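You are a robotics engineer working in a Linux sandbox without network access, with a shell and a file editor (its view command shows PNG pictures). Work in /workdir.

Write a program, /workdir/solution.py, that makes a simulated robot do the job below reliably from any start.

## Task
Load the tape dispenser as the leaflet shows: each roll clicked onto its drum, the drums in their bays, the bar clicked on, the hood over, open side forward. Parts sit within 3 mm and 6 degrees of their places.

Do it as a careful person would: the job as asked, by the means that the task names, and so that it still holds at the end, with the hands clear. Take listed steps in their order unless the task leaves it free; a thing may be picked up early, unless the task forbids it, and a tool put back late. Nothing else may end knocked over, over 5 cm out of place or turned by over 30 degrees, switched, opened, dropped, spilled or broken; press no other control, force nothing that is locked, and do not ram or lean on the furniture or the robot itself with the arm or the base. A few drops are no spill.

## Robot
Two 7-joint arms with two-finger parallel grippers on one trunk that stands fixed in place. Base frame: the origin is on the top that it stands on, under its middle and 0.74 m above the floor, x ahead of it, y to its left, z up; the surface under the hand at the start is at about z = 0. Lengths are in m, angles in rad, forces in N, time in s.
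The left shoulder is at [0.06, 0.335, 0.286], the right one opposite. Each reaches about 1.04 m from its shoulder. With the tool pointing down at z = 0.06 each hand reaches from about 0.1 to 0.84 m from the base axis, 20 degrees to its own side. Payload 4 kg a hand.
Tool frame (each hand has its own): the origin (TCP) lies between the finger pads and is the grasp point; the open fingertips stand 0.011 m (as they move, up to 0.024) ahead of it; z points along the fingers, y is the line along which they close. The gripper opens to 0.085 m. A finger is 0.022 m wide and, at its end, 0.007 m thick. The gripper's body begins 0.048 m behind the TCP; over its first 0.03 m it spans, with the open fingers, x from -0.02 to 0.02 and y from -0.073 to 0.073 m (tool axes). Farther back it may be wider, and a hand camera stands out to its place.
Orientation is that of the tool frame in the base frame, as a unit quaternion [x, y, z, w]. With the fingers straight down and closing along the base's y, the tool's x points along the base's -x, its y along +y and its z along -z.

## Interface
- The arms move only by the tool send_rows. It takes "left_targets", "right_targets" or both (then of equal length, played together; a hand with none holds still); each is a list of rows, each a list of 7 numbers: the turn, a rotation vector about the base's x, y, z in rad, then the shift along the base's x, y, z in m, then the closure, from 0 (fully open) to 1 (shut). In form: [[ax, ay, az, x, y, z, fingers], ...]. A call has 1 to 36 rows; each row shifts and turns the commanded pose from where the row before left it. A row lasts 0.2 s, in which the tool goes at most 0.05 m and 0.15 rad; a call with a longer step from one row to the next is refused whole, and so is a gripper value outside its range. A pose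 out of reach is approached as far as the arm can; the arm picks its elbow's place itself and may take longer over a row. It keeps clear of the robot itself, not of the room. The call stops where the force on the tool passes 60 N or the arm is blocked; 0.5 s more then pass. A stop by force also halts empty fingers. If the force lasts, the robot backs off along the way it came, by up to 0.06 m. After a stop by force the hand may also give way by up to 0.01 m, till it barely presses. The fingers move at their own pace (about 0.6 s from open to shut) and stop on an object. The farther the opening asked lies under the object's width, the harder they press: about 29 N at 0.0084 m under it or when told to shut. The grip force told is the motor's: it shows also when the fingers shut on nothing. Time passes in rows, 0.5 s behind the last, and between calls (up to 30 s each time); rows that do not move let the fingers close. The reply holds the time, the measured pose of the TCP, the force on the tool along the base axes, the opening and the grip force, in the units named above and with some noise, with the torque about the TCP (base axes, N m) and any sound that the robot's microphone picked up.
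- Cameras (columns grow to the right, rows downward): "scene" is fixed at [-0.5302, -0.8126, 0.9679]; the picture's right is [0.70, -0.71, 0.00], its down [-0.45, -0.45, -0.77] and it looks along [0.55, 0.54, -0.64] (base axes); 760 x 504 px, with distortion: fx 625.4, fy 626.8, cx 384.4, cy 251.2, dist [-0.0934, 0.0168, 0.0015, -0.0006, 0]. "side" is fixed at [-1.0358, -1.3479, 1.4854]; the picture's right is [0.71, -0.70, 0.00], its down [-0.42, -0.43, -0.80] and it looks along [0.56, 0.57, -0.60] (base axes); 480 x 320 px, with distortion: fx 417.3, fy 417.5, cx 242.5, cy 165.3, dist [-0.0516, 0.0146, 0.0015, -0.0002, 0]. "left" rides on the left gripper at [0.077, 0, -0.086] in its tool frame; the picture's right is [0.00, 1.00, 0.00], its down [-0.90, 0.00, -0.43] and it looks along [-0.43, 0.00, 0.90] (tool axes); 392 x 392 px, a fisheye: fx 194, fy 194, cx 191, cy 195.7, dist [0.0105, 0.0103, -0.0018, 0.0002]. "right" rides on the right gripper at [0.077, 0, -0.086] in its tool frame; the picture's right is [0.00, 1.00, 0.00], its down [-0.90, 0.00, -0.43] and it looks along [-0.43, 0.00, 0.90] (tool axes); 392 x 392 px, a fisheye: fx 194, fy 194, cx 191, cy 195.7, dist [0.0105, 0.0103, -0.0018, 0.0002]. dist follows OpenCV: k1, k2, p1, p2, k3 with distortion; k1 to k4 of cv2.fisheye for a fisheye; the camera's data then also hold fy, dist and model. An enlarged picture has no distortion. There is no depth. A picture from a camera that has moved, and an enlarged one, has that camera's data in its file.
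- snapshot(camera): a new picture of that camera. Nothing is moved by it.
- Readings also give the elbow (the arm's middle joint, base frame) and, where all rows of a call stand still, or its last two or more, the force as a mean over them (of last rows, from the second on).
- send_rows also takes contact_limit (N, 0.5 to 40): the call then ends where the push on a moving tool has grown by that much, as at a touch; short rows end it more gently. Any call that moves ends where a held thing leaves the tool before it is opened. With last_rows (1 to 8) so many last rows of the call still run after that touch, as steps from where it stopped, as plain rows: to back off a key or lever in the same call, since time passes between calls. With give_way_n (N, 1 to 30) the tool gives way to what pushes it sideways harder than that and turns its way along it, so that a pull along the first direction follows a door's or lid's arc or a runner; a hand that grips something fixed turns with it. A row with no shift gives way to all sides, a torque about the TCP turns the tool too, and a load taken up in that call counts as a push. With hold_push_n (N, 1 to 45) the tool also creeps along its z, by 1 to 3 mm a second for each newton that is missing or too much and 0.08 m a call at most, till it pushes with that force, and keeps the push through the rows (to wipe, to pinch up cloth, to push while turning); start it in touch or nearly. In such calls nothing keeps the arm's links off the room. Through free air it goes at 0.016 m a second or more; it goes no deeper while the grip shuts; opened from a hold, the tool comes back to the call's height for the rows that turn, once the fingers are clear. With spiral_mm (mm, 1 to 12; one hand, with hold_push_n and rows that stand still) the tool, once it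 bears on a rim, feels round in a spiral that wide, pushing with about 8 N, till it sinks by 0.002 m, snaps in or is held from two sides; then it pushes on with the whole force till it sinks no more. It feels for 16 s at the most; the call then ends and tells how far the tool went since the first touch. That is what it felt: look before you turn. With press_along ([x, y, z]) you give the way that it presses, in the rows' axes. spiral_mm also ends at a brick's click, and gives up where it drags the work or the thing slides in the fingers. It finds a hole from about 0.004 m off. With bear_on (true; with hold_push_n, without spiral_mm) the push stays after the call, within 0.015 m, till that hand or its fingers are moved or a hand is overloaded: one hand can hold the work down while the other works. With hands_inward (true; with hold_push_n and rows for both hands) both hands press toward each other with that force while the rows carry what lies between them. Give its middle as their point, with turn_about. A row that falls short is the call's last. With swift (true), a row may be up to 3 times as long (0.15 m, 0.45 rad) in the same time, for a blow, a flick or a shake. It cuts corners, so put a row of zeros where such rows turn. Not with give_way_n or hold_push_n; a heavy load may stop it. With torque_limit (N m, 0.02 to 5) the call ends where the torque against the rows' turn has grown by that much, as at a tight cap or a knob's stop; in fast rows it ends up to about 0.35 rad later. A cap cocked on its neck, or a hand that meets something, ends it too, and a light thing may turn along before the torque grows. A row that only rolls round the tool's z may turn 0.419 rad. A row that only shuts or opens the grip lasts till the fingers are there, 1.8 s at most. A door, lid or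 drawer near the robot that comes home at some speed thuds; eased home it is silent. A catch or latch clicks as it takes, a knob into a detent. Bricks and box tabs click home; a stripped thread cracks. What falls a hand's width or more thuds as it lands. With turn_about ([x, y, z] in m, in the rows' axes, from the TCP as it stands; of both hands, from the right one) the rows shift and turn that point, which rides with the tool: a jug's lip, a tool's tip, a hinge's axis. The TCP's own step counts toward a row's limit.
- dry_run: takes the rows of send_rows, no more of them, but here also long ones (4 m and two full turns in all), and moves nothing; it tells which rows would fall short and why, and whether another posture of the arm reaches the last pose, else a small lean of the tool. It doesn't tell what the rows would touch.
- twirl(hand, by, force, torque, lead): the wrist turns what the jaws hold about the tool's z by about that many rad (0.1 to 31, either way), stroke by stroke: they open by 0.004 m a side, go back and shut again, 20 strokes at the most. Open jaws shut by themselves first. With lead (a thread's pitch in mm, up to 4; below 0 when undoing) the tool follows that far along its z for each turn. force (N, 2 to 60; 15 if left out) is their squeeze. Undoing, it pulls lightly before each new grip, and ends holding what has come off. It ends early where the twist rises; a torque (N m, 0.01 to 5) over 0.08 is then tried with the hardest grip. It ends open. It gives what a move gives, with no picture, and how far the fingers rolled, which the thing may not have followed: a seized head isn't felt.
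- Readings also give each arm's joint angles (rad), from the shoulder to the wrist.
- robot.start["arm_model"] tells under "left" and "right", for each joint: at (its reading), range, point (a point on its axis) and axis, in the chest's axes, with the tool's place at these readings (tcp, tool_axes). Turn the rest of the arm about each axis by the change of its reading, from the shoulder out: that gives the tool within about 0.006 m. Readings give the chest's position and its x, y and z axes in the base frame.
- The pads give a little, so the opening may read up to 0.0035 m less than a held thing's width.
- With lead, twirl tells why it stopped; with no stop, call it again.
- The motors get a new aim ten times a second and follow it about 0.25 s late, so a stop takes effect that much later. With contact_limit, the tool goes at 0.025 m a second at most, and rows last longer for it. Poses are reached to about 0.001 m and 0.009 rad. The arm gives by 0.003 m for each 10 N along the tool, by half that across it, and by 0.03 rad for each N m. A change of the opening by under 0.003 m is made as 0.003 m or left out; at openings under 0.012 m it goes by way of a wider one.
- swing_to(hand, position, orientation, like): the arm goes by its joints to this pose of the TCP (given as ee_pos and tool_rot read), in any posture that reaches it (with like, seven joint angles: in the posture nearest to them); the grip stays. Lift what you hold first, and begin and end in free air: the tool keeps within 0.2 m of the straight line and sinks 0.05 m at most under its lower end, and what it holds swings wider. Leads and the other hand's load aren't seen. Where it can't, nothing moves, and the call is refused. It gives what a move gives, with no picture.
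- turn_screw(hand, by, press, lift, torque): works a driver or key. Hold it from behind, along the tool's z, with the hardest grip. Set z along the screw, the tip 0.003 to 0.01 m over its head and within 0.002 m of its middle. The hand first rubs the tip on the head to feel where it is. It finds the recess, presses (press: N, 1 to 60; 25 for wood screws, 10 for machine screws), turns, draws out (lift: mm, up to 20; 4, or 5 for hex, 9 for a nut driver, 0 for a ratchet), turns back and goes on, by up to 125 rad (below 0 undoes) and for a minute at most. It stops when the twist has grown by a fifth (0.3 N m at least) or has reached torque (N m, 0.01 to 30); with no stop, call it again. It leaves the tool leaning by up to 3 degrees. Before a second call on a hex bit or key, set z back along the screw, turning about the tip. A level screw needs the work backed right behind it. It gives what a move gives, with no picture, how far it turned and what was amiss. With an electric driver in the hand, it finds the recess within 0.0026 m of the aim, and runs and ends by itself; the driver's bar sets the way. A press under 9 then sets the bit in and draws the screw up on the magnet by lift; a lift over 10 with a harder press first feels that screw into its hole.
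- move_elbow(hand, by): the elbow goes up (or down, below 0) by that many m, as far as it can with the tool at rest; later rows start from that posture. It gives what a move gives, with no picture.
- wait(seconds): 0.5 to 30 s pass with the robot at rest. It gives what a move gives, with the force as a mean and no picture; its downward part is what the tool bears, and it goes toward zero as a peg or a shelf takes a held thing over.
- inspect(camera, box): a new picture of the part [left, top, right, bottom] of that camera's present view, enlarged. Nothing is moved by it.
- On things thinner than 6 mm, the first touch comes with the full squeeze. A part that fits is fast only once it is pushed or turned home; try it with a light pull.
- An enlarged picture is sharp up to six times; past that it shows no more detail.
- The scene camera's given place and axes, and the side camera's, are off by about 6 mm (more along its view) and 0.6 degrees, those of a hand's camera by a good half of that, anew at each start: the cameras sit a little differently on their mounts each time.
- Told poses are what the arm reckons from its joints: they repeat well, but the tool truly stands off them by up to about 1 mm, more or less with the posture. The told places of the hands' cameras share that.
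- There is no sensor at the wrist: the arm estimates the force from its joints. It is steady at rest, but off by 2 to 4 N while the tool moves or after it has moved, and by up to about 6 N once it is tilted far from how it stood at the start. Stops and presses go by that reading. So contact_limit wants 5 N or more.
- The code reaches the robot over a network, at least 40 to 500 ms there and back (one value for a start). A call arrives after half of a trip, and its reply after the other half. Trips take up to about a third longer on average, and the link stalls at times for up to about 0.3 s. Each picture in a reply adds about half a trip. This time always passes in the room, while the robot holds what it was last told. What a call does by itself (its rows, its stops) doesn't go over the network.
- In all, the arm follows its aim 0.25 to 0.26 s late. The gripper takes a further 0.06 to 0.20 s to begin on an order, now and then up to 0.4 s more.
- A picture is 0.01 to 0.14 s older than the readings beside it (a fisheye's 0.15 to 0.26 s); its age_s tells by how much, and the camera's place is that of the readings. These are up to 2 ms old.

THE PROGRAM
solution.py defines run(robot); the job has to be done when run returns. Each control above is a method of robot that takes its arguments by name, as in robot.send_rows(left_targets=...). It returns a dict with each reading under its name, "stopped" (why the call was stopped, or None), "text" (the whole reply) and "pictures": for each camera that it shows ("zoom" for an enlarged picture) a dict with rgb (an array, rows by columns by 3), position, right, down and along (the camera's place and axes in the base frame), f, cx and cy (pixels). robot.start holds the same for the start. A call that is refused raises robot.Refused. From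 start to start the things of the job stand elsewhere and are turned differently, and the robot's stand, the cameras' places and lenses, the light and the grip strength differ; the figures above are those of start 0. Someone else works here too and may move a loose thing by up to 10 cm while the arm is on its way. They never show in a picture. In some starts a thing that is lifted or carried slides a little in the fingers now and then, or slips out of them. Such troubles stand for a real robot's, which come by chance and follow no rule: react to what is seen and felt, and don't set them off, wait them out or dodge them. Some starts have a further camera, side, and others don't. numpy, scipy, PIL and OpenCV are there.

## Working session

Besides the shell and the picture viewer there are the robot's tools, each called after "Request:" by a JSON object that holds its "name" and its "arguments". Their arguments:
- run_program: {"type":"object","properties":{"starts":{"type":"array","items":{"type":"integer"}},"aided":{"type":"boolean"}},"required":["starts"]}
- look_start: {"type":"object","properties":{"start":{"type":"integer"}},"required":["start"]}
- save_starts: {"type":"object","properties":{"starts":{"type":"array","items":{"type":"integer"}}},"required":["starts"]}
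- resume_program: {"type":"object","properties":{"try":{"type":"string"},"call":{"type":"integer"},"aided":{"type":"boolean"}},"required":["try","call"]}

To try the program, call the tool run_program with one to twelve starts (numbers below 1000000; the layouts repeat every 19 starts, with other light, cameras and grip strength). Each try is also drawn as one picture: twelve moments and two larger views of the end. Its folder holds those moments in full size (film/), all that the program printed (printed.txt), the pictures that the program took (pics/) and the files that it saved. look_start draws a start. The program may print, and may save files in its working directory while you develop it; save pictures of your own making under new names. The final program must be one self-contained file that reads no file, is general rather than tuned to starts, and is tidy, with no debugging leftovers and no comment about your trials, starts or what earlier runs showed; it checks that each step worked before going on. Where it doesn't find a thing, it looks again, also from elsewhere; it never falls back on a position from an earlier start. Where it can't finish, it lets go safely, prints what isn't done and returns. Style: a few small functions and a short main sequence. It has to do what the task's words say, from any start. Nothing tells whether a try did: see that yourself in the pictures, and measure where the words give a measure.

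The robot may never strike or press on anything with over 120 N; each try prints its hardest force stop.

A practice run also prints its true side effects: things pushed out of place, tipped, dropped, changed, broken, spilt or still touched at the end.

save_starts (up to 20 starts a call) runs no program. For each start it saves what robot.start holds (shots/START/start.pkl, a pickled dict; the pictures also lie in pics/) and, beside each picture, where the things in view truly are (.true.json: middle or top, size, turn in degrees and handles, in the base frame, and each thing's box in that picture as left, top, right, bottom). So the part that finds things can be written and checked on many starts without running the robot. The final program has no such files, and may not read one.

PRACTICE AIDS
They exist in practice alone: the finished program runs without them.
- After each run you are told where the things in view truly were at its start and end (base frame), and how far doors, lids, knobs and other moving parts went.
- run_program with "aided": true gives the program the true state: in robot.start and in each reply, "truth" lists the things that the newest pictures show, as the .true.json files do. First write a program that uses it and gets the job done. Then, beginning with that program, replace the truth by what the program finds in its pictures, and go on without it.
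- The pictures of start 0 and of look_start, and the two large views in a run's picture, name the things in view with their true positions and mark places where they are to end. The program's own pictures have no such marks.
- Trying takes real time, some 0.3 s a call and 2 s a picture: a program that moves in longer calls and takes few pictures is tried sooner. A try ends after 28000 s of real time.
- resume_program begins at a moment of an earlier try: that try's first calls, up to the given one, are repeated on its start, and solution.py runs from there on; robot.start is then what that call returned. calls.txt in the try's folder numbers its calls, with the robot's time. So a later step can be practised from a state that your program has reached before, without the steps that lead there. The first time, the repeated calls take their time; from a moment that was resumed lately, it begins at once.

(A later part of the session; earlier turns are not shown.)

```bash
cd /workdir; cat src/g_look.py
```

```text
# ---------------------------------------------------------------- looking

# How far a pose may be off: shifts, then turns.
LYING = np.array([5 * MM, 5 * MM, 2.5 * MM, 0.6 * DEG, 0.6 * DEG, 4 * DEG])
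LOOSE = np.array([5 * MM, 5 * MM, 5 * MM, 6 * DEG, 6 * DEG, 7 * DEG])
KNOWN = np.array([1.5 * MM, 1.5 * MM, 1.2 * MM, 0.6 * DEG, 0.6 * DEG, 0.8 * DEG])
IN_HAND = np.array([2.5 * MM, 0.8 * MM, 3 * MM, 2 * DEG, 5 * DEG, 2 * DEG])
TUMBLED = LOOSE * (1, 1, 1, 2.2, 2.2, 1.5)
# Shares of a model's edges that are found in a picture.
GOOD_FIT, FAIR_FIT, SURE_FIT = 0.4, 0.5, 0.72


class Bench:
    """The robot, and what is known of the things on the table."""

    def __init__(self, robot):
        self.robot, self.state = robot, dict(robot.start)
        self.hands = [Hand(self, side) for side in SIDES]
        self.mounts = {camera: np.eye(4) for camera in robot.start["pictures"]}
        self.things = make_things()
        self.floor, self.sounds = 0.3, ""
        self.wide_views = [self.view(picture, camera) for camera, picture in robot.start["pictures"].items()]

    def call(self, name, **arguments):
        try:
            reply = getattr(self.robot, name)(**arguments)
        except self.robot.Refused as refusal:
            raise Refusal(str(refusal)) from refusal
        squeezes = {hand: hand.squeeze for hand in self.hands if hand.load}
        self.state.update(reply)
        self.sounds += str(reply.get("heard") or "")
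        for hand, squeeze in squeezes.items():
            hand.track_load(squeeze)
        return reply

    def view(self, picture, camera):
        body = np.vstack([MAST] + [balls for hand in self.hands for balls in (hand.chain.column, hand.body())])
        return View(picture, camera, self.mounts, body)

    def snapshot(self, camera):
        return self.view(self.call("snapshot", camera=camera)["pictures"][camera], camera)

    def foreseen(self, hand):
        """The view that a hand's camera would give now, without a new picture."""
        place = zip(("right", "down", "along", "position"), (hand.pose @ hand.eye)[:3].T)
        return self.view({**self.robot.start["pictures"][hand.side], **dict(place)}, hand.side)

    def zoom(self, hand, thing, rim=0.014):
        """A picture that is filled by the thing and a rim around it."""
        whole = self.foreseen(hand)
        pixels = whole.project(carry(thing.pose, thing.probes))
        pixels = pixels[pixels[:, 0] > -1e3]
        if len(pixels) > 3:
            half = max(np.ptp(pixels, axis=0).max() / 2 + rim * whole.scale(thing.centre), 30)
            middle = ((pixels.min(0) + pixels.max(0)) / 2).clip(half, whole.size - half)
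            if half < 125:
                corners = np.r_[middle - half, middle + half].astype(int).tolist()
                return self.view(self.call("inspect", camera=hand.side, box=corners)["pictures"]["zoom"], hand.side)
        return self.snapshot(hand.side)

    def wall(self):
        """A plane behind the leaflet, which stands with its back to the wall."""
        pose = self.things["leaflet"].pose
        if pose is None:
            return np.array([0, 0, 1, 1.0])
        normal = -pose[:3, 1]
        offsets = [0.1 - normal @ pose[:3, 3]] + [0.11 - normal @ hand.chain.points[1] for hand in self.hands]
        return np.r_[normal, max(offsets)]

    def unhidden(self, thing, points, eye, through=()):
        """Which points have no other thing in front of them."""
        free = np.ones(len(points), bool)
        for other in self.things.values():
            if other is not thing and other.pose is not None and other not in through:
                back = inverse(other.pose)
                free &= ~hidden(other.shape.solids, carry(back, points), carry(back, eye))
        return free


def match_pose(bench, thing, views, guess, spread, pivot=None, shape=None):
    """The pose near a guess at which a thing fits the views, and the share of its edges that do.

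    The pose varies in the axes of the pivot. A seventh value lets a soft ring flatten in the grip.
    """
    shape = shape or thing.shape
    pivot = frame(carry(guess, thing.middle)) if pivot is None else pivot
    local = inverse(pivot) @ guess
    middle = carry(local, thing.middle)

    def pose_at(values):
        return pivot @ frame(values[:3], values[3:6]) @ local

    def place(values, points):
        points = carry(local, points)
        if len(values) > 6:
            points = middle + (points - middle) * (1, 1 - values[6], 1)
        return carry(pivot @ frame(values[:3], values[3:6]), points)

    def edges_in(values, view):
        eye = view.pose[:3, 3]
        edges = shape.visible(carry(inverse(pose_at(values)), eye))
        edges = edges[view.shows(place(values, edges[:, 0]))]
        return edges[bench.unhidden(thing, place(values, edges[:, 0]), eye)]

    values, share = fit(views, edges_in, place, spread)
    sunk = -MM - carry(pose_at(values), thing.shape.skin)[:, 2].min()
    return raised(pose_at(values), max(sunk, 0) if thing.grasps else 0), share


def best_match(bench, thing, view, spreads, pivot=None, shape=None, heights=(0,)):
    """Corrects a thing's pose, searching ever wider till the fit is sure; tells whether it is there."""
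    pose, share = None, GOOD_FIT * thing.clarity
    for (k, spread), height in itertools.product(enumerate(spreads), heights):
        if share < SURE_FIT:
            found, fitting = match_pose(bench, thing, [view], raised(thing.pose, height), spread, pivot, shape)
            if fitting - 0.04 * k > share:
                pose, share = found, fitting - 0.04 * k
    if pose is not None:
        thing.pose = pose
    return pose is not None


def locate(bench, hand, thing, *spreads, heights=(0,)):
    return best_match(bench, thing, bench.zoom(hand, thing), spreads, heights=heights)


def locate_base(bench, hand, base):
    """Tells whether a base is still in its place, unless the hand hides it from its own camera."""
    return share_in_view(bench, base, base.pose, bench.foreseen(hand)) < 0.15 or locate(bench, hand, base, KNOWN, LYING)


def locate_load(bench, hand):
    """Measures how the load sits in the fingers."""
    thing, view = hand.load, bench.zoom(hand, hand.load)
    hand.check_load()
    pivot = hand.pose @ frame(Z * (tip_reach(hand.opening) - 5 * MM))
    spreads = [IN_HAND * (k, 1, k, 1, k, 1) for k in (1, 3)]
    if thing.soft:
        spreads = [np.r_[spread * (1, 2, 1, 1, 1, 1), 0.03] for spread in spreads]
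    found = best_match(bench, thing, view, spreads, pivot, thing.pinched if abs(hand.grip[1, 2]) > 0.9 else None)
    hand.grip = inverse(hand.pose) @ thing.pose
    hand.check_load(unseen=not found)
    return found


def outlooks(point, distances, eye):
    """Tool poses from which the hand's camera looks at a point."""
    directions = [Z] + [carry(turn @ spin(slope * DEG, Y), Z) for slope in (22, 42) for turn in yaws(40)]
    return np.array([axes_frame(unit(np.cross(d, X)), -d, point + distance * d) @ roll @ frame(-eye[:3, 3])
                     for d in directions for distance in distances for roll in yaws(72)])


def go_look(bench, point, distance, earlier, thing=None, hands=None):
    """Brings a camera to a clear view of a point that differs from the earlier ones."""
    mount = bench.hands[0].eye
    tools = outlooks(point, (distance, 1.45 * distance), mount)
    eyes = carry(tools, mount[:3, 3])
    cost = 2 * np.linalg.norm(eyes - point, axis=1) / distance
    cost += [4 * np.mean(~bench.unhidden(thing, point + 0.03 * np.array([X, Y, -X, -Y]), eye)) for eye in eyes]
    for view in earlier:
        cost += 2.5 * np.exp(-np.sum((eyes - view.pose[:3, 3]) ** 2, 1) / (0.5 * distance) ** 2)
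        cost += 1.5 * np.exp(-apart(tools @ mount, view.pose)[1] ** 2)
    choices = []
    for hand in hands or bench.hands:
        room = Room(hand, other_arm=False)
        effort, joints = room.rate(tools, hand.carried(), least=0.03)
        effort[carry(tools, hand.carried()[:, :3])[..., 2].min(1) < bench.floor + 0.015] = np.inf
        total = cost + 0.5 * effort + 3 * bool(hand.load) + 0.25 * np.abs(joints - hand.joints).max(1)
        choices += [(total[k], hand, joints[k]) for k in np.argsort(total)[:3] if total[k] < np.inf]
    for _, hand, joints in sorted(choices, key=lambda choice: choice[0]):
        load = hand.load
        try:
            travel(hand, joints)
            return hand
        except Trouble:
            if hand.load is not load:
                raise
    return None


def share_in_view(bench, thing, pose, view):
    points = carry(pose, thing.probes)
    return np.mean(view.shows(points, 12) & bench.unhidden(thing, points, view.pose[:3, 3]))


def in_sight(bench, hand, thing):
    view = bench.foreseen(hand)
    ray = view.pose[:3, 3] - thing.centre
    return share_in_view(bench, thing, thing.pose, view) > 0.8 and np.linalg.norm(ray) < 0.6 and unit(ray)[2] > 0.6


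def open_side_votes(bench, hood, pose, view):
    """Evidence for a pose of the hood, against that pose turned about.

    The sheet over the open side ends high up, the back wall at the foot.
    Lines that fall on one another, or on the lid's edges, tell nothing.
    """
    heights = [(-1, 75), (1, 0), (1, 75), (-1, 0), (1, 110), (-1, 110)]
    lines = carry(pose, np.array([lattice(range(-84, 85, 4), [53.5 * side], z) for side, z in heights]) * MM)
    pixels, votes = view.project(lines), 0
    for k, sign in enumerate((1, 1, -1, -1)):
        gaps = cdist(pixels[k], np.delete(pixels, k, 0).reshape(-1, 2)).min(1) / view.scale(pose[:3, 3])
        points = lines[k][(gaps > 6 * MM) & view.shows(lines[k]) & bench.unhidden(hood, lines[k], view.pose[:3, 3])]
        if len(points) > 12:
            edges = np.stack([points, 0 * points + pose[:3, 0]], 1)
            offset, trust = Outline(view, edges, lambda _, places: places, np.zeros(1)).match(3 * MM)
            votes += sign * np.mean((trust > 0.3) & (np.abs(offset - np.median(offset)) < 0.8 * MM))
    return votes


def judge(bench, thing, views, spread):
    """The pose and share of a fit, and by how much it beats the thing turned about or its look-alikes."""
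    pose, share = match_pose(bench, thing, views, thing.pose, spread)
    if thing.kind == "hood":
        votes = sum(open_side_votes(bench, thing, pose, view) for view in views)
        votes += 2 * (apart(pose, thing.last_pose)[0] < 0.04) * pose[:3, 0] @ thing.last_pose[:3, 0]
        return pose @ QUARTERS[0 if votes > 0 else 2], share, 0.1 * abs(votes) / len(views)
    if thing.sided:
        turned, rival = match_pose(bench, thing, views, pose @ QUARTERS[2], spread)
        return pose if share > rival else turned, max(share, rival), abs(share - rival) / 2
    rivals = [match_pose(bench, thing, views, thing.pose, spread, shape=other.shape)[1]
              for other in bench.things.values() if other.soft and thing.soft and other is not thing
              and not (other.identified and thing.identified)]
    return pose, share, share - max(rivals, default=0)


def study(bench, thing, spread, views=None):
    """Checks a supposed pose of a thing in close views; tells whether it is there."""
    views = views or [bench.zoom(hand, thing) for hand in bench.hands if in_sight(bench, hand, thing)]
    for _ in range(5):
        if len(views) > thing.sided:
            pose, share, lead = judge(bench, thing, views, spread)
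            shown = max(share_in_view(bench, thing, pose, view) for view in views)
            if shown < 0.4 or thing.sided and pose[2, 2] < 0.5:
                share = 0
            if share > (FAIR_FIT if len(views) > 1 else SURE_FIT) and lead > 0.1 / len(views):
                thing.pose, thing.sure, thing.identified = pose, True, True
                return True
            if len(views) > 1 and (share < GOOD_FIT * min(1, 0.3 * len(views)) or lead < -0.03):
                break
        if hand := go_look(bench, thing.centre, 0.27, views, thing):
            views.append(bench.zoom(hand, thing))
    return False


def examine(bench, thing):
    """Looks from three sides for a thing that lies near its supposed place, whichever way up."""
    views = []
    for _ in range(3):
        if hand := go_look(bench, thing.centre, 0.27, views, thing):
            views.append(bench.zoom(hand, thing, 0.04))
    count = 3000
    rests = np.array([rest for rest, _ in thing.rests])[RANDOM.integers(len(thing.rests), size=count)]
    poses = frame(0 * Z, RANDOM.uniform(0, 7, (count, 1)) * Z) @ rests
    shifts = (thing.centre - carry(poses, thing.middle)) * (1, 1, 0) + RANDOM.normal(size=(count, 3)) * (0.012, 0.012, 0)
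    if thing.grasps:
        poses[::2, :3, :3] = Rotation.random(count // 2, RANDOM).as_matrix()
        shifts[::2] = thing.centre - carry(poses[::2], thing.middle) + RANDOM.normal(size=(count // 2, 3)) * 0.014
    poses[:, :3, 3] += shifts
    if len(views) > 1:
        guesses = [thing.pose, *rummage(thing.shape, views, poses)]
        thing.pose = max((match_pose(bench, thing, views, pose, LOOSE) for pose in guesses), key=lambda f: f[1])[0]
    return study(bench, thing, LOOSE, views)


def identify(bench, thing, top, heights=()):
    """Tries the likeliest places of a thing in a top view: upright, or fallen onto one of some heights."""
    taken = [other.centre for other in bench.things.values() if other.sure and other.kind == thing.kind]
    rests = [(raised(rest, height), turn) for height in heights for rest, turn in thing.rests]
    found = [(score, pose) for score, pose in top.candidates(thing.shape, rests or thing.rests[:1])
             if all(np.linalg.norm(carry(pose, thing.middle) - centre) > 0.025 for centre in taken)]
    for score, thing.pose in found[:3]:
        if score > 0.3 * found[0][0] and (examine(bench, thing) if heights else study(bench, thing, LYING)):
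            return True
    thing.pose = None
    return False


def known_points(bench):
    """Points on the known things, but for those on which others may lie."""
    known = [t for t in bench.things.values() if t.pose is not None and t.name not in ("dispenser", "board", "hood")]
    return np.vstack([carry(thing.pose, thing.shape.skin) for thing in known] + [-Z])


def sweep(bench, points, distance):
    """Wide pictures of some points, each from a new side."""
    views = []
    for point in points:
        if hand := go_look(bench, point, distance, views):
            views.append(bench.snapshot(hand.side))
    return views


def table_points(bench, offsets):
    return [carry(bench.things["leaflet"].pose, (x, -0.28, 0)) for x in offsets]


def find_nearby(bench, thing):
    if thing.centre[2] < 0.11 and study(bench, thing, LOOSE):
        return True
    spot, thing.pose = thing.centre * (1, 1, 0), None
    top = TopView(sweep(bench, [spot] * 4, 0.36), spot[:2] + [[-0.3], [0.3]], known_points(bench))
    return identify(bench, thing, top, (0, 0.016, 0.04, 0.07) if thing.grasps else (0,))


def find_anywhere(bench, thing):
    views = sweep(bench, table_points(bench, np.arange(-0.6, 0.7, 0.2)), 0.4)
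    views += [bench.snapshot(camera) for camera in bench.mounts if camera not in SIDES]
    return identify(bench, thing, TopView(views, TABLE_AREA, known_points(bench)), (0, 0.016))


def find(bench, thing):
    """Looks for a thing that isn't where it was: at that place, near it, then all over the table.

    If it hasn't moved after all, it is hard to make out, and poorer fits will do from then on.
    """
    last = thing.last_pose = thing.last_pose if thing.pose is None else thing.pose
    thing.sure = False
    if not (thing.pose is not None and find_nearby(bench, thing) or find_anywhere(bench, thing)):
        raise Missing(f"the {thing.name} can't be found")
    thing.pose = max((thing.pose @ twin for twin in thing.twins), key=lambda pose: pose[:3, 2] @ last[:3, 2])
    if apart(last, thing.pose)[0] < 4 * MM:
        thing.clarity = max(0.6, thing.clarity - 0.2)


def calibrate(bench, hand):
    """Finds how the camera sits on the hand, from views of the dispenser; takes wide pictures too."""
    dispenser, views, sightings = bench.things["dispenser"], [], []
    points = dispenser.probes[::5]
    for distance in (0.3, 0.25, 0.36, 0.25, 0.3, 0.25, 0.36, 0.3):
        if len(sightings) < 5 and go_look(bench, dispenser.centre, distance, views, dispenser, [hand]):
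            views.append(bench.zoom(hand, dispenser))
            if len(views) < 3:
                bench.wide_views.append(bench.snapshot(hand.side))
            fits = [match_pose(bench, dispenser, views[-1:], dispenser.pose @ turn, LYING * (1, 1, 2, 1, 1, 1))
                    for turn in QUARTERS[:1 if dispenser.sure else 3:2]]
            pose, share = max(fits, key=lambda f: f[1])
            if share > GOOD_FIT and share_in_view(bench, dispenser, pose, views[-1]) > 0.4:
                dispenser.pose, dispenser.sure = pose, True
                sightings.append((views[-1].told, carry(inverse(views[-1].pose) @ pose, points)))
    if len(sightings) < 3:
        raise Trouble(f"the {hand.side} camera got no good views of the dispenser")

    def misses(values):
        truth = carry(dispenser.pose @ frame(values[6:9], values[9:]), points)
        mount = frame(values[:3], values[3:6])
        errors = [(carry(told @ mount, seen) - truth).ravel() / len(points) ** 0.5 for told, seen in sightings]
        return np.concatenate([*errors, values[:6] * (0.1, 0.1, 0.1, 0.05, 0.05, 0.05)]) / MM

    values = least_squares(misses, np.zeros(12), loss="soft_l1", f_scale=0.1).x
    bench.mounts[hand.side] = frame(values[:3], values[3:6])
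    dispenser.pose = dispenser.pose @ frame(values[6:9], values[9:])


def look_round(bench):
    """Takes wide pictures from high up, with the wrists turned three ways."""
    for hand in bench.hands:
        hand.move(raised(hand.pose, max(0.35 - hand.pose[2, 3], 0.01)))
    for hand in bench.hands:
        out = (hand.pose[:3, 3] - hand.chain.points[0])[:2]
        joints = hand.chain.facing(np.arctan2(out[1], out[0]).clip(-1.2, 1.2), 0.12, 1.3)[0]
        for roll in np.array([2.1, 0, -2.1]) * (1 if hand.joints[6] > 0 else -1):
            joints[6] = roll
            travel(hand, joints)
            bench.wide_views.append(bench.snapshot(hand.side))


def get_bearings(bench):
    """Finds the leaflet and the dispenser, and calibrates both hand cameras."""
    look_round(bench)
    top = TopView(bench.wide_views, TABLE_AREA, -Z[None])
    views = [view for view in bench.wide_views if view.camera in SIDES]
    for thing in (bench.things["leaflet"], bench.things["dispenser"]):
        fits = [(score, *match_pose(bench, thing, views, pose, LYING))
                for score, pose in top.candidates(thing.shape, thing.rests)]
        if not fits:
            raise Missing(f"the {thing.name} can't be found")
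        thing.pose, thing.sure = max(fits, key=lambda f: f[0] * f[2] ** 2)[1], False
    bench.floor = 0.155
    for hand in bench.hands:
        calibrate(bench, hand)


def survey(bench):
    """Finds the things on the table that aren't known yet."""
    things, carton = bench.things, bench.things["carton"]
    bench.wide_views += sweep(bench, table_points(bench, (-0.55, -0.4, 0.5)), 0.4)
    top = TopView(bench.wide_views, TABLE_AREA, known_points(bench))
    for score, pose in top.candidates(carton.shape, carton.rests)[:1]:
        carton.pose = pose if score > 0.15 else None
    loose = [t for t in things.values() if t.pose is None and t is not carton and not t.pinched]
    for thing in [t for t in loose if not identify(bench, t, top)]:
        find(bench, thing)
    bench.floor = 0.145
```

```bash
cd /workdir; cat src/h_job.py
```

```text
# ---------------------------------------------------------------- picking and placing

LIFT = 0.13
REGRASP_COST = 5.0
PICK_WAYS = (0.05 * Z, LIFT * Z)
NUDGES = np.array([(0, 0, 0), (1, 0, 0), (-1, 0, 0), (0, 1, 0), (0, -1, 0), (2, 0.7, 0), (-2, -0.7, 0),
                   (-0.7, 2, 0), (0.7, -2, 0)]) * MM


def grasp_costs(hand, thing):
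    """For each grasp, the cost of taking the thing from where it lies, and the posture over it."""
    tools = thing.pose @ np.array([grasp.tool for grasp in thing.grasps])
    usable = (tools[:, 2, 2] < -0.3) & (np.abs(tools[:, 2, 1]) < 0.2)
    cost, joints = np.full(len(tools), np.inf), np.zeros((len(tools), 7))
    room = Room(hand, [thing], other_arm=False)
    for opening in {grasp.opening for grasp in thing.grasps}:
        some = usable & [grasp.opening == opening for grasp in thing.grasps]
        if some.any():
            cost[some], joints[some] = room.rate(tools[some], hand_balls(opening), PICK_WAYS)
    return cost + [grasp.cost + 1.3 * thing.slips * grasp.within for grasp in thing.grasps], joints


def off_diagonal(drum, tools):
    """0 where the fingers close midway between a drum's spokes, 1 where they close along a spoke."""
    closing = tools[..., :3, 1] @ drum.pose[:3, :3]
    return (closing[..., 0] ** 2 - closing[..., 1] ** 2) ** 2


def goal_costs(hand, thing, grasps, goal):
    """Costs and postures, by grasp and by pose of the goal, of bringing the thing there."""
    tools = (goal.base.pose @ np.array(goal.poses))[None] @ np.array([grasp.tool for grasp in grasps])[:, None]
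    cost, joints = np.full(tools.shape[:2], np.inf), np.zeros((*tools.shape[:2], 7))
    room, ways = Room(hand, [thing], other_arm=False), (goal.stages[0] / 2 * Z, goal.stages[0] * Z)
    least = -4 * MM if len(grasps) == 1 else -1 * MM
    for opening in {grasp.opening for grasp in grasps}:
        some = (tools[..., 2, 2] < -0.3) & np.array([[grasp.opening == opening] for grasp in grasps])
        if some.any():
            cost[some], joints[some] = room.rate(tools[some], hand_balls(opening - 4 * MM), ways, least)
    return cost + 10 * thing.soft * off_diagonal(goal.base, tools), joints


def direct_costs(bench, thing, goal):
    return {hand: goal_costs(hand, thing, thing.grasps, goal)[0].min(1) for hand in bench.hands}


def detour_cost(hand, direct):
    """The cost of going on to the goal with a new grasp, of the other hand or of the same."""
    return min(REGRASP_COST + direct[hand.other].min(), 2 * REGRASP_COST + direct[hand].min())


def onward_costs(bench, thing, goal):
    """By hand and grasp, the cost of going on to the goal, if there is one."""
    if goal is None:
        return dict.fromkeys(bench.hands, 0)
    direct = direct_costs(bench, thing, goal)
    return {hand: np.minimum(direct[hand], detour_cost(hand, direct)) for hand in bench.hands}


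def best_pick(bench, thing, onward):
    """The cheapest way to take the thing: its cost, the hand, the grasp and the posture over it."""
    choices = []
    for hand in bench.hands:
        cost, joints = grasp_costs(hand, thing)
        cost += onward[hand]
        choices.append((cost.min(), hand, thing.grasps[cost.argmin()], joints[cost.argmin()]))
    return min(choices, key=lambda choice: choice[0])


def cost_if(bench, moved, pose, thing, goal):
    """What it would cost to take a thing to its goal, if it or another lay somewhere else."""
    real, moved.pose = moved.pose, pose
    cost = best_pick(bench, thing, onward_costs(bench, thing, goal))[0]
    moved.pose = real
    return cost


def close_in(bench, hand, thing, grasp, way, distances):
    """Comes to a grasp from one side, looking at the thing at each distance, and shuts the fingers."""
    for distance in distances:
        expected = thing.pose
        hand.reach(frame(distance * way) @ thing.pose @ grasp.tool, speed=0.015)
        seen = locate(bench, hand, thing, KNOWN * (2, 2, 2, 2, 2, 3), LOOSE, TUMBLED)
        if not seen or apart(expected, thing.pose)[0] > 3 * MM + 0.1 * distance:
            thing.sure = False
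            raise Trouble(f"the {thing.name} isn't where it was")
    hand.reach(frame(0.016 * way) @ thing.pose @ grasp.tool)
    hand.reach(thing.pose @ grasp.tool, speed=0.004, contact_limit=7)
    hand.take_hold(thing, grasp)


def pick(bench, thing, goal):
    """Takes a thing up; or, if it is hemmed in, the part that is in the way."""
    cost, hand, grasp, joints = best_pick(bench, thing, onward_costs(bench, thing, goal))
    if cost == np.inf:
        for other in bench.things.values():
            if goal and other.grasps and other.sure and other not in (thing, goal.base):
                if cost_if(bench, other, None, thing, goal) < np.inf:
                    return pick(bench, other, None)
        thing.sure = False
        raise Trouble(f"no way to carry the {thing.name} to its place")
    hand.set_opening(grasp.opening)
    travel(hand, joints)
    close_in(bench, hand, thing, grasp, Z, (LIFT, 0.04))
    bench.sounds = ""
    hand.reach(raised(hand.pose, 0.02), speed=0.005)
    hand.reach(raised(hand.pose, LIFT - 0.02), speed=0.015)


def meeting_poses(giver):
    """Tool poses in which a hand holds its load out to the other."""
    toward = np.sign(giver.other.chain.points[0, 1])
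    poses = []
    for x, y, z in itertools.product((0.27, 0.38, 0.5), (-0.16, 0, 0.16), (0.24, 0.36)):
        for bearing, slope in itertools.product((40, 80), (0, 45, 80)):
            pointing = carry(spin(toward * bearing * DEG) @ spin(slope * DEG, Y), X)
            poses += [axes_frame(unit(np.cross(Z, pointing)), pointing, (x, y, z)) @ roll for roll in QUARTERS]
    return np.array(poses)


def receiving_costs(taker, thing, pose, giver_balls):
    """For each grasp, the cost of taking the thing from the other hand, and the posture before it."""
    room = Room(taker, [thing], other_arm=False, extra=giver_balls)
    tools = pose @ np.array([grasp.tool for grasp in thing.grasps])
    cost, joints = np.full(len(tools), np.inf), np.zeros((len(tools), 7))
    for opening in {grasp.opening for grasp in thing.grasps}:
        some = np.array([grasp.opening == opening and grasp.in_air for grasp in thing.grasps])
        if some.any():
            cost[some], joints[some] = room.rate(tools[some], hand_balls(opening), (-0.045 * Z, -0.09 * Z),
                                                 least=8 * MM, in_tool=True, upright=0.1)
    return cost + [grasp.cost for grasp in thing.grasps], joints


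def meeting_posture(giver, onward):
    """The posture in which a hand's load is best taken over by the other hand."""
    tools, plans = meeting_poses(giver), []
    room = Room(giver, other_arm=False)
    cost, joints = room.rate(tools, giver.carried(), (-0.07 * Z,), least=0.03, in_tool=True, upright=0.1)
    for k in np.argsort(cost + RANDOM.uniform(0, 0.7, len(cost))):
        if cost[k] == np.inf or len(plans) > 24 and min(plan[0] for plan in plans) < np.inf:
            break
        posture = giver.chain.solve(tools[k:k + 1], joints[k])[0]
        body = giver.chain.balls(posture, hand_balls(giver.opening))[0]
        taking = receiving_costs(giver.other, giver.load, tools[k] @ giver.grip, body)[0]
        plans.append((cost[k] + (taking + onward).min(), posture[0]))
    total, posture = min(plans, key=lambda plan: plan[0], default=(np.inf, None))
    if total == np.inf:
        raise Trouble(f"no way to pass the {giver.load.name} from hand to hand")
    return posture


def hand_over(bench, giver, goal):
    thing, taker = giver.load, giver.other
    onward = onward_costs(bench, thing, goal)[taker]
    posture = meeting_posture(giver, onward)
    travel(giver, posture)
    locate_load(bench, giver)
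    cost, joints = receiving_costs(taker, thing, thing.pose, giver.body())
    k = np.argmin(cost + onward)
    grasp, meeting = thing.grasps[k], giver.pose
    try:
        if cost[k] + onward[k] == np.inf:
            raise Trouble(f"the {thing.name} is held out badly")
        taker.set_opening(grasp.opening)
        if not follow(taker, joints[k]):
            travel(taker, joints[k])
            if not follow(giver, posture):
                raise Trouble("the hands can't meet")
        close_in(bench, taker, thing, grasp, -(thing.pose @ grasp.tool)[:3, 2], (0.09, 0.035))
    except Trouble:
        giver.shunned.append(meeting)
        if np.linalg.norm(taker.pose[:3, 3] - thing.centre) < 0.1:
            taker.move(taker.pose @ frame(-0.07 * Z), speed=0.012)
        raise
    giver.let_go(giver.width + 0.02)
    giver.reach(giver.pose @ frame(-0.07 * Z), speed=0.012)


def held_grasp(hand):
    tool = inverse(hand.grip)
    nearest = min(hand.load.grasps, key=lambda g: abs(g.width - hand.width) + np.linalg.norm((g.tool - tool)[:3, 3]))
    return nearest._replace(tool=tool)


def sink(hand, target, slack):
    """Goes down till something is touched; tells whether the tool came within slack of the target."""
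    for limit in (6, 8):
        hand.move(raised(target, -1 * MM), speed=0.0025, contact_limit=limit)
        hand.check_load()
        if hand.pose[2, 3] - target[2, 3] < slack:
            return True
    return False


def take_aim(bench, hand, goal, place, first):
    """Looks at the load and at its base, and lines them up; gives the tool's pose for the place."""
    if not locate_load(bench, hand) and first:
        raise Trouble(f"the {hand.load.name} can't be made out in the hand")
    if not locate_base(bench, hand, goal.base) and first:
        goal.base.sure = False
        raise Trouble(f"the {goal.base.name} isn't where it was")
    target = goal.base.pose @ place @ inverse(hand.grip)
    for _ in range(3):
        off = carry(target @ hand.grip, hand.load.probes) - carry(hand.load.pose, hand.load.probes)
        if np.abs(off[:, :2]).max() > 0.45 * MM:
            hand.move(raised(target, -off[:, 2].mean()), speed=0.005)
    return target


def lower(bench, hand, goal, place):
    """Lowers the load stage by stage. Where it catches on an edge, it is tried a little to the side."""
    stages, nudges = [*goal.stages[1:], 0], list(NUDGES)
    hand.reach(raised(goal.base.pose @ place @ inverse(hand.grip), goal.stages[0]))
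    while stages:
        target = take_aim(bench, hand, goal, frame(nudges[0]) @ place, len(stages) == len(goal.stages))
        height = hand.pose[2, 3]
        if sink(hand, raised(target, stages[0]), goal.slack):
            stages.pop(0)
            continue
        hand.move(raised(hand.pose, min(height - hand.pose[2, 3], 0.014)), speed=0.005)
        nudges.pop(0)
        if not nudges:
            hand.shunned.append(hand.pose)
            raise Trouble(f"the {hand.load.name} catches on something")


def back_off(hand, grasp):
    hand.let_go(grasp.opening - 4 * MM)
    hand.reach(raised(hand.pose, 0.03), speed=0.006)
    hand.reach(raised(hand.pose, 0.065))


def put(bench, hand, goal):
    """Sets the load in its place, lets go, and looks where it has come to lie."""
    thing, grasp = hand.load, held_grasp(hand)
    cost, joints = goal_costs(hand, thing, [grasp], goal)
    k = np.argmin(cost[0])
    travel(hand, joints[0, k])
    lower(bench, hand, goal, goal.poses[k])
    if grasp.within:
        sink(hand, raised(hand.pose, 10 * MM - 2 * thing.middle[2]), 4 * MM)
    thing.sure = False
    back_off(hand, grasp)
    thing.pose = goal.base.pose @ goal.poses[k]
    falls = (9 * MM - 2 * thing.middle[2], -2 * MM) if thing.soft else (0,)
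    thing.sure = locate(bench, hand, thing, KNOWN * (1, 1, 2, 4, 4, 4), LOOSE, TUMBLED, TUMBLED, heights=falls)


def free_places(bench, thing):
    """Some poses on the table, in the leaflet's frame, and how much room the thing has in each."""
    spots = lattice(np.arange(-0.5, 0.51, 0.04), np.arange(-0.5, -0.17, 0.04), 0)
    rest = thing.rests[0][0] @ max(thing.twins, key=lambda twin: (thing.pose @ twin)[2, 2])
    places = np.array([frame(spot) @ turn @ rest for spot in spots for turn in yaws(45)])
    taken = [carry(t.pose, t.shape.skin) for t in bench.things.values() if t.pose is not None and t is not thing]
    taken += [hand.chain.column[:, :3] for hand in bench.hands] + [MAST[:1, :3]]
    outlines = carry(bench.things["leaflet"].pose @ places, thing.probes[::3])
    room = cKDTree(np.vstack(taken)[:, :2]).query(outlines[..., :2], distance_upper_bound=0.1)[0].min(1).clip(0, 0.1)
    best = np.argsort(-room * RANDOM.uniform(0.3, 1, len(room)))[:300]
    return places[best], room[best]


def set_down(bench, hand, goal=None):
    """Lays the load on a free part of the table, from where it can be taken on to the goal.

    Tells whether there is such a place.
    """
    thing, grasp, leaflet = hand.load, held_grasp(hand), bench.things["leaflet"]
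    places, room = free_places(bench, thing)
    cost, joints = (values[0] for values in goal_costs(hand, thing, [grasp], Goal(leaflet, places, (LIFT,), 0)))
    cost += 8 * np.exp(-room / 0.03) + 3 * apart(leaflet.pose @ places, thing.pose)[0]
    tried = [k for k in np.argsort(cost + RANDOM.uniform(0, 2, len(cost)))[:16] if cost[k] < np.inf]
    if not tried:
        return False
    k = min(tried, key=lambda k: cost[k] + 2 * (cost_if(bench, thing, leaflet.pose @ places[k], thing, goal)))
    travel(hand, joints[k])
    locate_load(bench, hand)
    target = leaflet.pose @ places[k] @ inverse(hand.grip)
    hand.reach(raised(target, 0.06))
    sink(hand, raised(target, -4 * MM), 7 * MM)
    back_off(hand, grasp)
    thing.sure = locate(bench, hand, thing, LYING, TUMBLED)
    return True


def rise(bench):
    """Takes both hands up out of the things."""
    for hand in bench.hands:
        lowest = carry(hand.pose, hand.carried()[:, :3])[:, 2].min()
        if lowest < bench.floor:
            hand.move(raised(hand.pose, bench.floor + 0.01 - lowest), speed=0.012)


def offsets(thing, goal):
    """How far the thing is from the nearest pose of the goal: sideways, upward, and in angle."""
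    places = goal.base.pose @ np.array(goal.poses)
    shift, angle = thing.centre - carry(places, thing.middle), apart(places, thing.pose)[1]
    k = np.argmin(np.linalg.norm(shift, axis=1) + 0.03 * angle)
    if len(goal.poses) > 8:
        angle[k] = np.arccos(np.clip(places[k, :3, 2] @ thing.pose[:3, 2], -1, 1))
    return np.linalg.norm(shift[k, :2]), shift[k, 2], angle[k]


def is_at(thing, goal, side=3 * MM, height=2.8 * MM, angle=5 * DEG):
    return thing.sure and bool(np.all(np.abs(offsets(thing, goal)) < (side, height, angle)))


def pass_on(bench, hand, goal, stuck):
    """Puts the load in its place, or takes it anew where that is the better way."""
    thing = hand.load
    cost = goal_costs(hand, thing, [held_grasp(hand)], goal)[0].min()
    needs_turning = thing.kind == "drum" or thing.kind == "bar" and hand.grip[2, 2] > -0.3
    if cost < detour_cost(hand, direct_costs(bench, thing, goal)) + 1 and not stuck:
        put(bench, hand, goal)
    elif needs_turning or not set_down(bench, hand, goal):
        hand_over(bench, hand, goal)


def bring(bench, thing, goal, done):
    """Works on a thing till it is in its place, whatever it takes: finding, picking, passing, putting."""
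    setbacks = 0
    for _ in range(24):
        holder = next((hand for hand in bench.hands if hand.load), None)
        try:
            if holder and holder.load is not thing:
                set_down(bench, holder)
            elif not goal.base.sure:
                find(bench, goal.base)
                if goal.base.pose[2, 2] < 0.97:
                    raise Missing(f"the {goal.base.name} has fallen over")
            elif holder:
                pass_on(bench, holder, goal, setbacks % 4 == 3)
            elif not thing.sure:
                find(bench, thing)
            elif not done():
                pick(bench, thing, goal)
            else:
                return
            setbacks += setbacks % 4 == 3
        except Missing:
            raise
        except Trouble as trouble:
            print(f"{trouble}; trying again")
            setbacks += 1
            rise(bench)
    raise Trouble(f"the {thing.name} wouldn't go into its place")


def press(bench, thing, base, place, presses):
    """Presses a thing home on its base with the fingertips; tells whether it clicked."""
    tools, choices = base.pose @ place @ np.array([grasp.tool for grasp in presses]), []
    for hand in bench.hands:
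        room = Room(hand, [thing, base], other_arm=False)
        cost, joints = room.rate(tools, hand_balls(presses[0].opening), PICK_WAYS)
        cost += [grasp.cost for grasp in presses] + 0.3 * thing.soft * off_diagonal(base, tools)
        choices.append((cost.min(), hand, presses[cost.argmin()], joints[cost.argmin()]))
    cost, hand, grasp, joints = min(choices, key=lambda choice: choice[0])
    if cost == np.inf:
        raise Trouble(f"no way to press on the {thing.name}")
    hand.set_opening(grasp.opening)
    travel(hand, joints)
    hand.reach(raised(hand.pose, -0.05))
    if not locate_base(bench, hand, base):
        base.sure = thing.sure = False
        raise Trouble(f"the {base.name} isn't where it was")
    target = base.pose @ place @ grasp.tool
    hand.reach(raised(target, 0.045))
    sink(hand, raised(target, -2 * MM), 6 * MM)
    for force in (24, 34, 42):
        if "snap" not in bench.sounds:
            hand.send([np.zeros(6)] * 5, hold_push_n=force, press_along=[0, 0, -1])
    hand.reach(raised(hand.pose, 0.09))
    return "snap" in bench.sounds


def insist(bench, step, *arguments):
    """Does a step, and does it again if it goes wrong."""
    for tries_left in range(3, -1, -1):
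        try:
            return step(bench, *arguments)
        except Trouble as trouble:
            if not tries_left:
                raise
            print(f"{trouble}; beginning the step anew")
            clear_hands(bench)


def clear_hands(bench):
    rise(bench)
    for hand in bench.hands:
        for _ in range(3):
            try:
                if hand.load:
                    set_down(bench, hand)
            except Trouble as trouble:
                print(trouble)
            rise(bench)


# ---------------------------------------------------------------- the job

def hole_goal(board, x):
    places = [frame((x * MM, 0, HOLE_FLOOR * MM)) @ turn for turn in yaws(15)]
    return Goal(board, places, (0.11, 0.018), 3 * MM)


def stand_in_board(bench, drum, width):
    """Sees to it that the drum stands in a hole of the board where it can be worked on."""
    board = bench.things["board"]
    for thing in (board, drum):
        if not thing.sure:
            find(bench, thing)
    others = [t.centre for t in bench.things.values() if t.grasps and t is not drum and t.pose is not None
              and not t.soft]
    choices = []
    for x in HOLES_X:
        goal = hole_goal(board, x)
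        tools = board.pose @ goal.poses[0] @ np.array([grasp.tool for grasp in rim_presses(width)])
        if min(np.linalg.norm((centre - tools[:, :3, 3].mean(0))[:2]) for centre in others) > 0.075:
            cost = min(Room(hand, [drum], False).rate(tools, hand_balls(0.074), PICK_WAYS)[0].min()
                       for hand in bench.hands)
            choices.append((min(cost, 50) - 4 * is_at(drum, goal, 5 * MM, 6 * MM, 6 * DEG), x))
    if not choices:
        raise Trouble("no hole of the board is free")
    goal = hole_goal(board, min(choices)[1])
    bring(bench, drum, goal, lambda: is_at(drum, goal, 5 * MM, 6 * MM, 6 * DEG))


def load_drum(bench, colour):
    """Clicks the roll onto its drum, which from then on count as one thing."""
    width = ROLL_WIDTH[colour]
    drum, roll, loaded = map(bench.things.get, (f"{colour} drum", f"{width} mm roll", f"loaded {colour} drum"))
    stand_in_board(bench, drum, width)
    places = [frame((ROLL_SEAT + width - 8) * MM * Z) @ turn @ twin for turn in yaws(15) for twin in roll.twins]
    goal = Goal(drum, places, (0.1, 0.016), 4 * MM)
    bring(bench, roll, goal, lambda: is_at(roll, goal, 8 * MM, width * MM, 13 * DEG))
    if not press(bench, roll, drum, np.eye(4), rim_presses(width)):
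        drum.sure = roll.sure = bench.things["board"].sure = False
        raise Trouble(f"the {roll.name} didn't click")
    loaded.pose, loaded.sure = drum.pose, True
    for part in (drum, roll):
        part.pose, part.sure = None, False


def fill_bay(bench, colour):
    half = (ROLL_SEAT + ROLL_WIDTH[colour] / 2) * MM
    seat = frame((BAY_X[colour] * MM - half, AXLE_Y * MM, AXLE_Z * MM), np.pi / 2 * Y)
    goal = Goal(bench.things["dispenser"], [seat @ turn for turn in yaws(10)], (0.11, 0.026), 2.5 * MM)
    loaded = bench.things[f"loaded {colour} drum"]
    if loaded.pose is None:
        load_drum(bench, colour)
    bring(bench, loaded, goal, lambda: is_at(loaded, goal))


def fit_bar(bench):
    """Clicks the bar on. Its faces look alike, but it clicks only the right way up."""
    bar, seat = bench.things["bar"], frame((0, POST_Y * MM, (POST_Z + 6) * MM))
    goal = Goal(bench.things["dispenser"], [seat @ turn for turn in QUARTERS[::2]], (0.085, 0.02), 6 * MM)
    bring(bench, bar, goal, lambda: is_at(bar, goal, height=6 * MM))
    if not press(bench, bar, goal.base, raised(seat, 6 * MM), bar_presses()):
        bar.pose, bar.sure = bar.pose @ bar.twins[1], False
        raise Trouble("the bar didn't click, and is to be turned over")
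    goal.base.shape.join(bar.shape, seat)
    bar.pose, bar.sure = None, False


def fit_hood(bench):
    hood, seat = bench.things["hood"], frame((0, AXLE_Y * MM, PLATE_Z * MM))
    goal = Goal(bench.things["dispenser"], [seat], (0.12, 0.078, 0.014), 2.5 * MM)
    bring(bench, hood, goal, lambda: is_at(hood, goal))


def run(robot):
    bench = Bench(robot)
    steps = {"finding the dispenser": (get_bearings,), "finding the parts": (survey,),
             **{f"the {colour} drum with its roll": (fill_bay, colour) for colour in ROLL_WIDTH},
             "the bar": (fit_bar,), "the hood": (fit_hood,)}
    for name in list(steps):
        try:
            insist(bench, *steps[name])
        except Trouble as trouble:
            print(f"Giving up: {trouble}. Not done: {', '.join(steps)}.")
            break
        del steps[name]
    clear_hands(bench)
```

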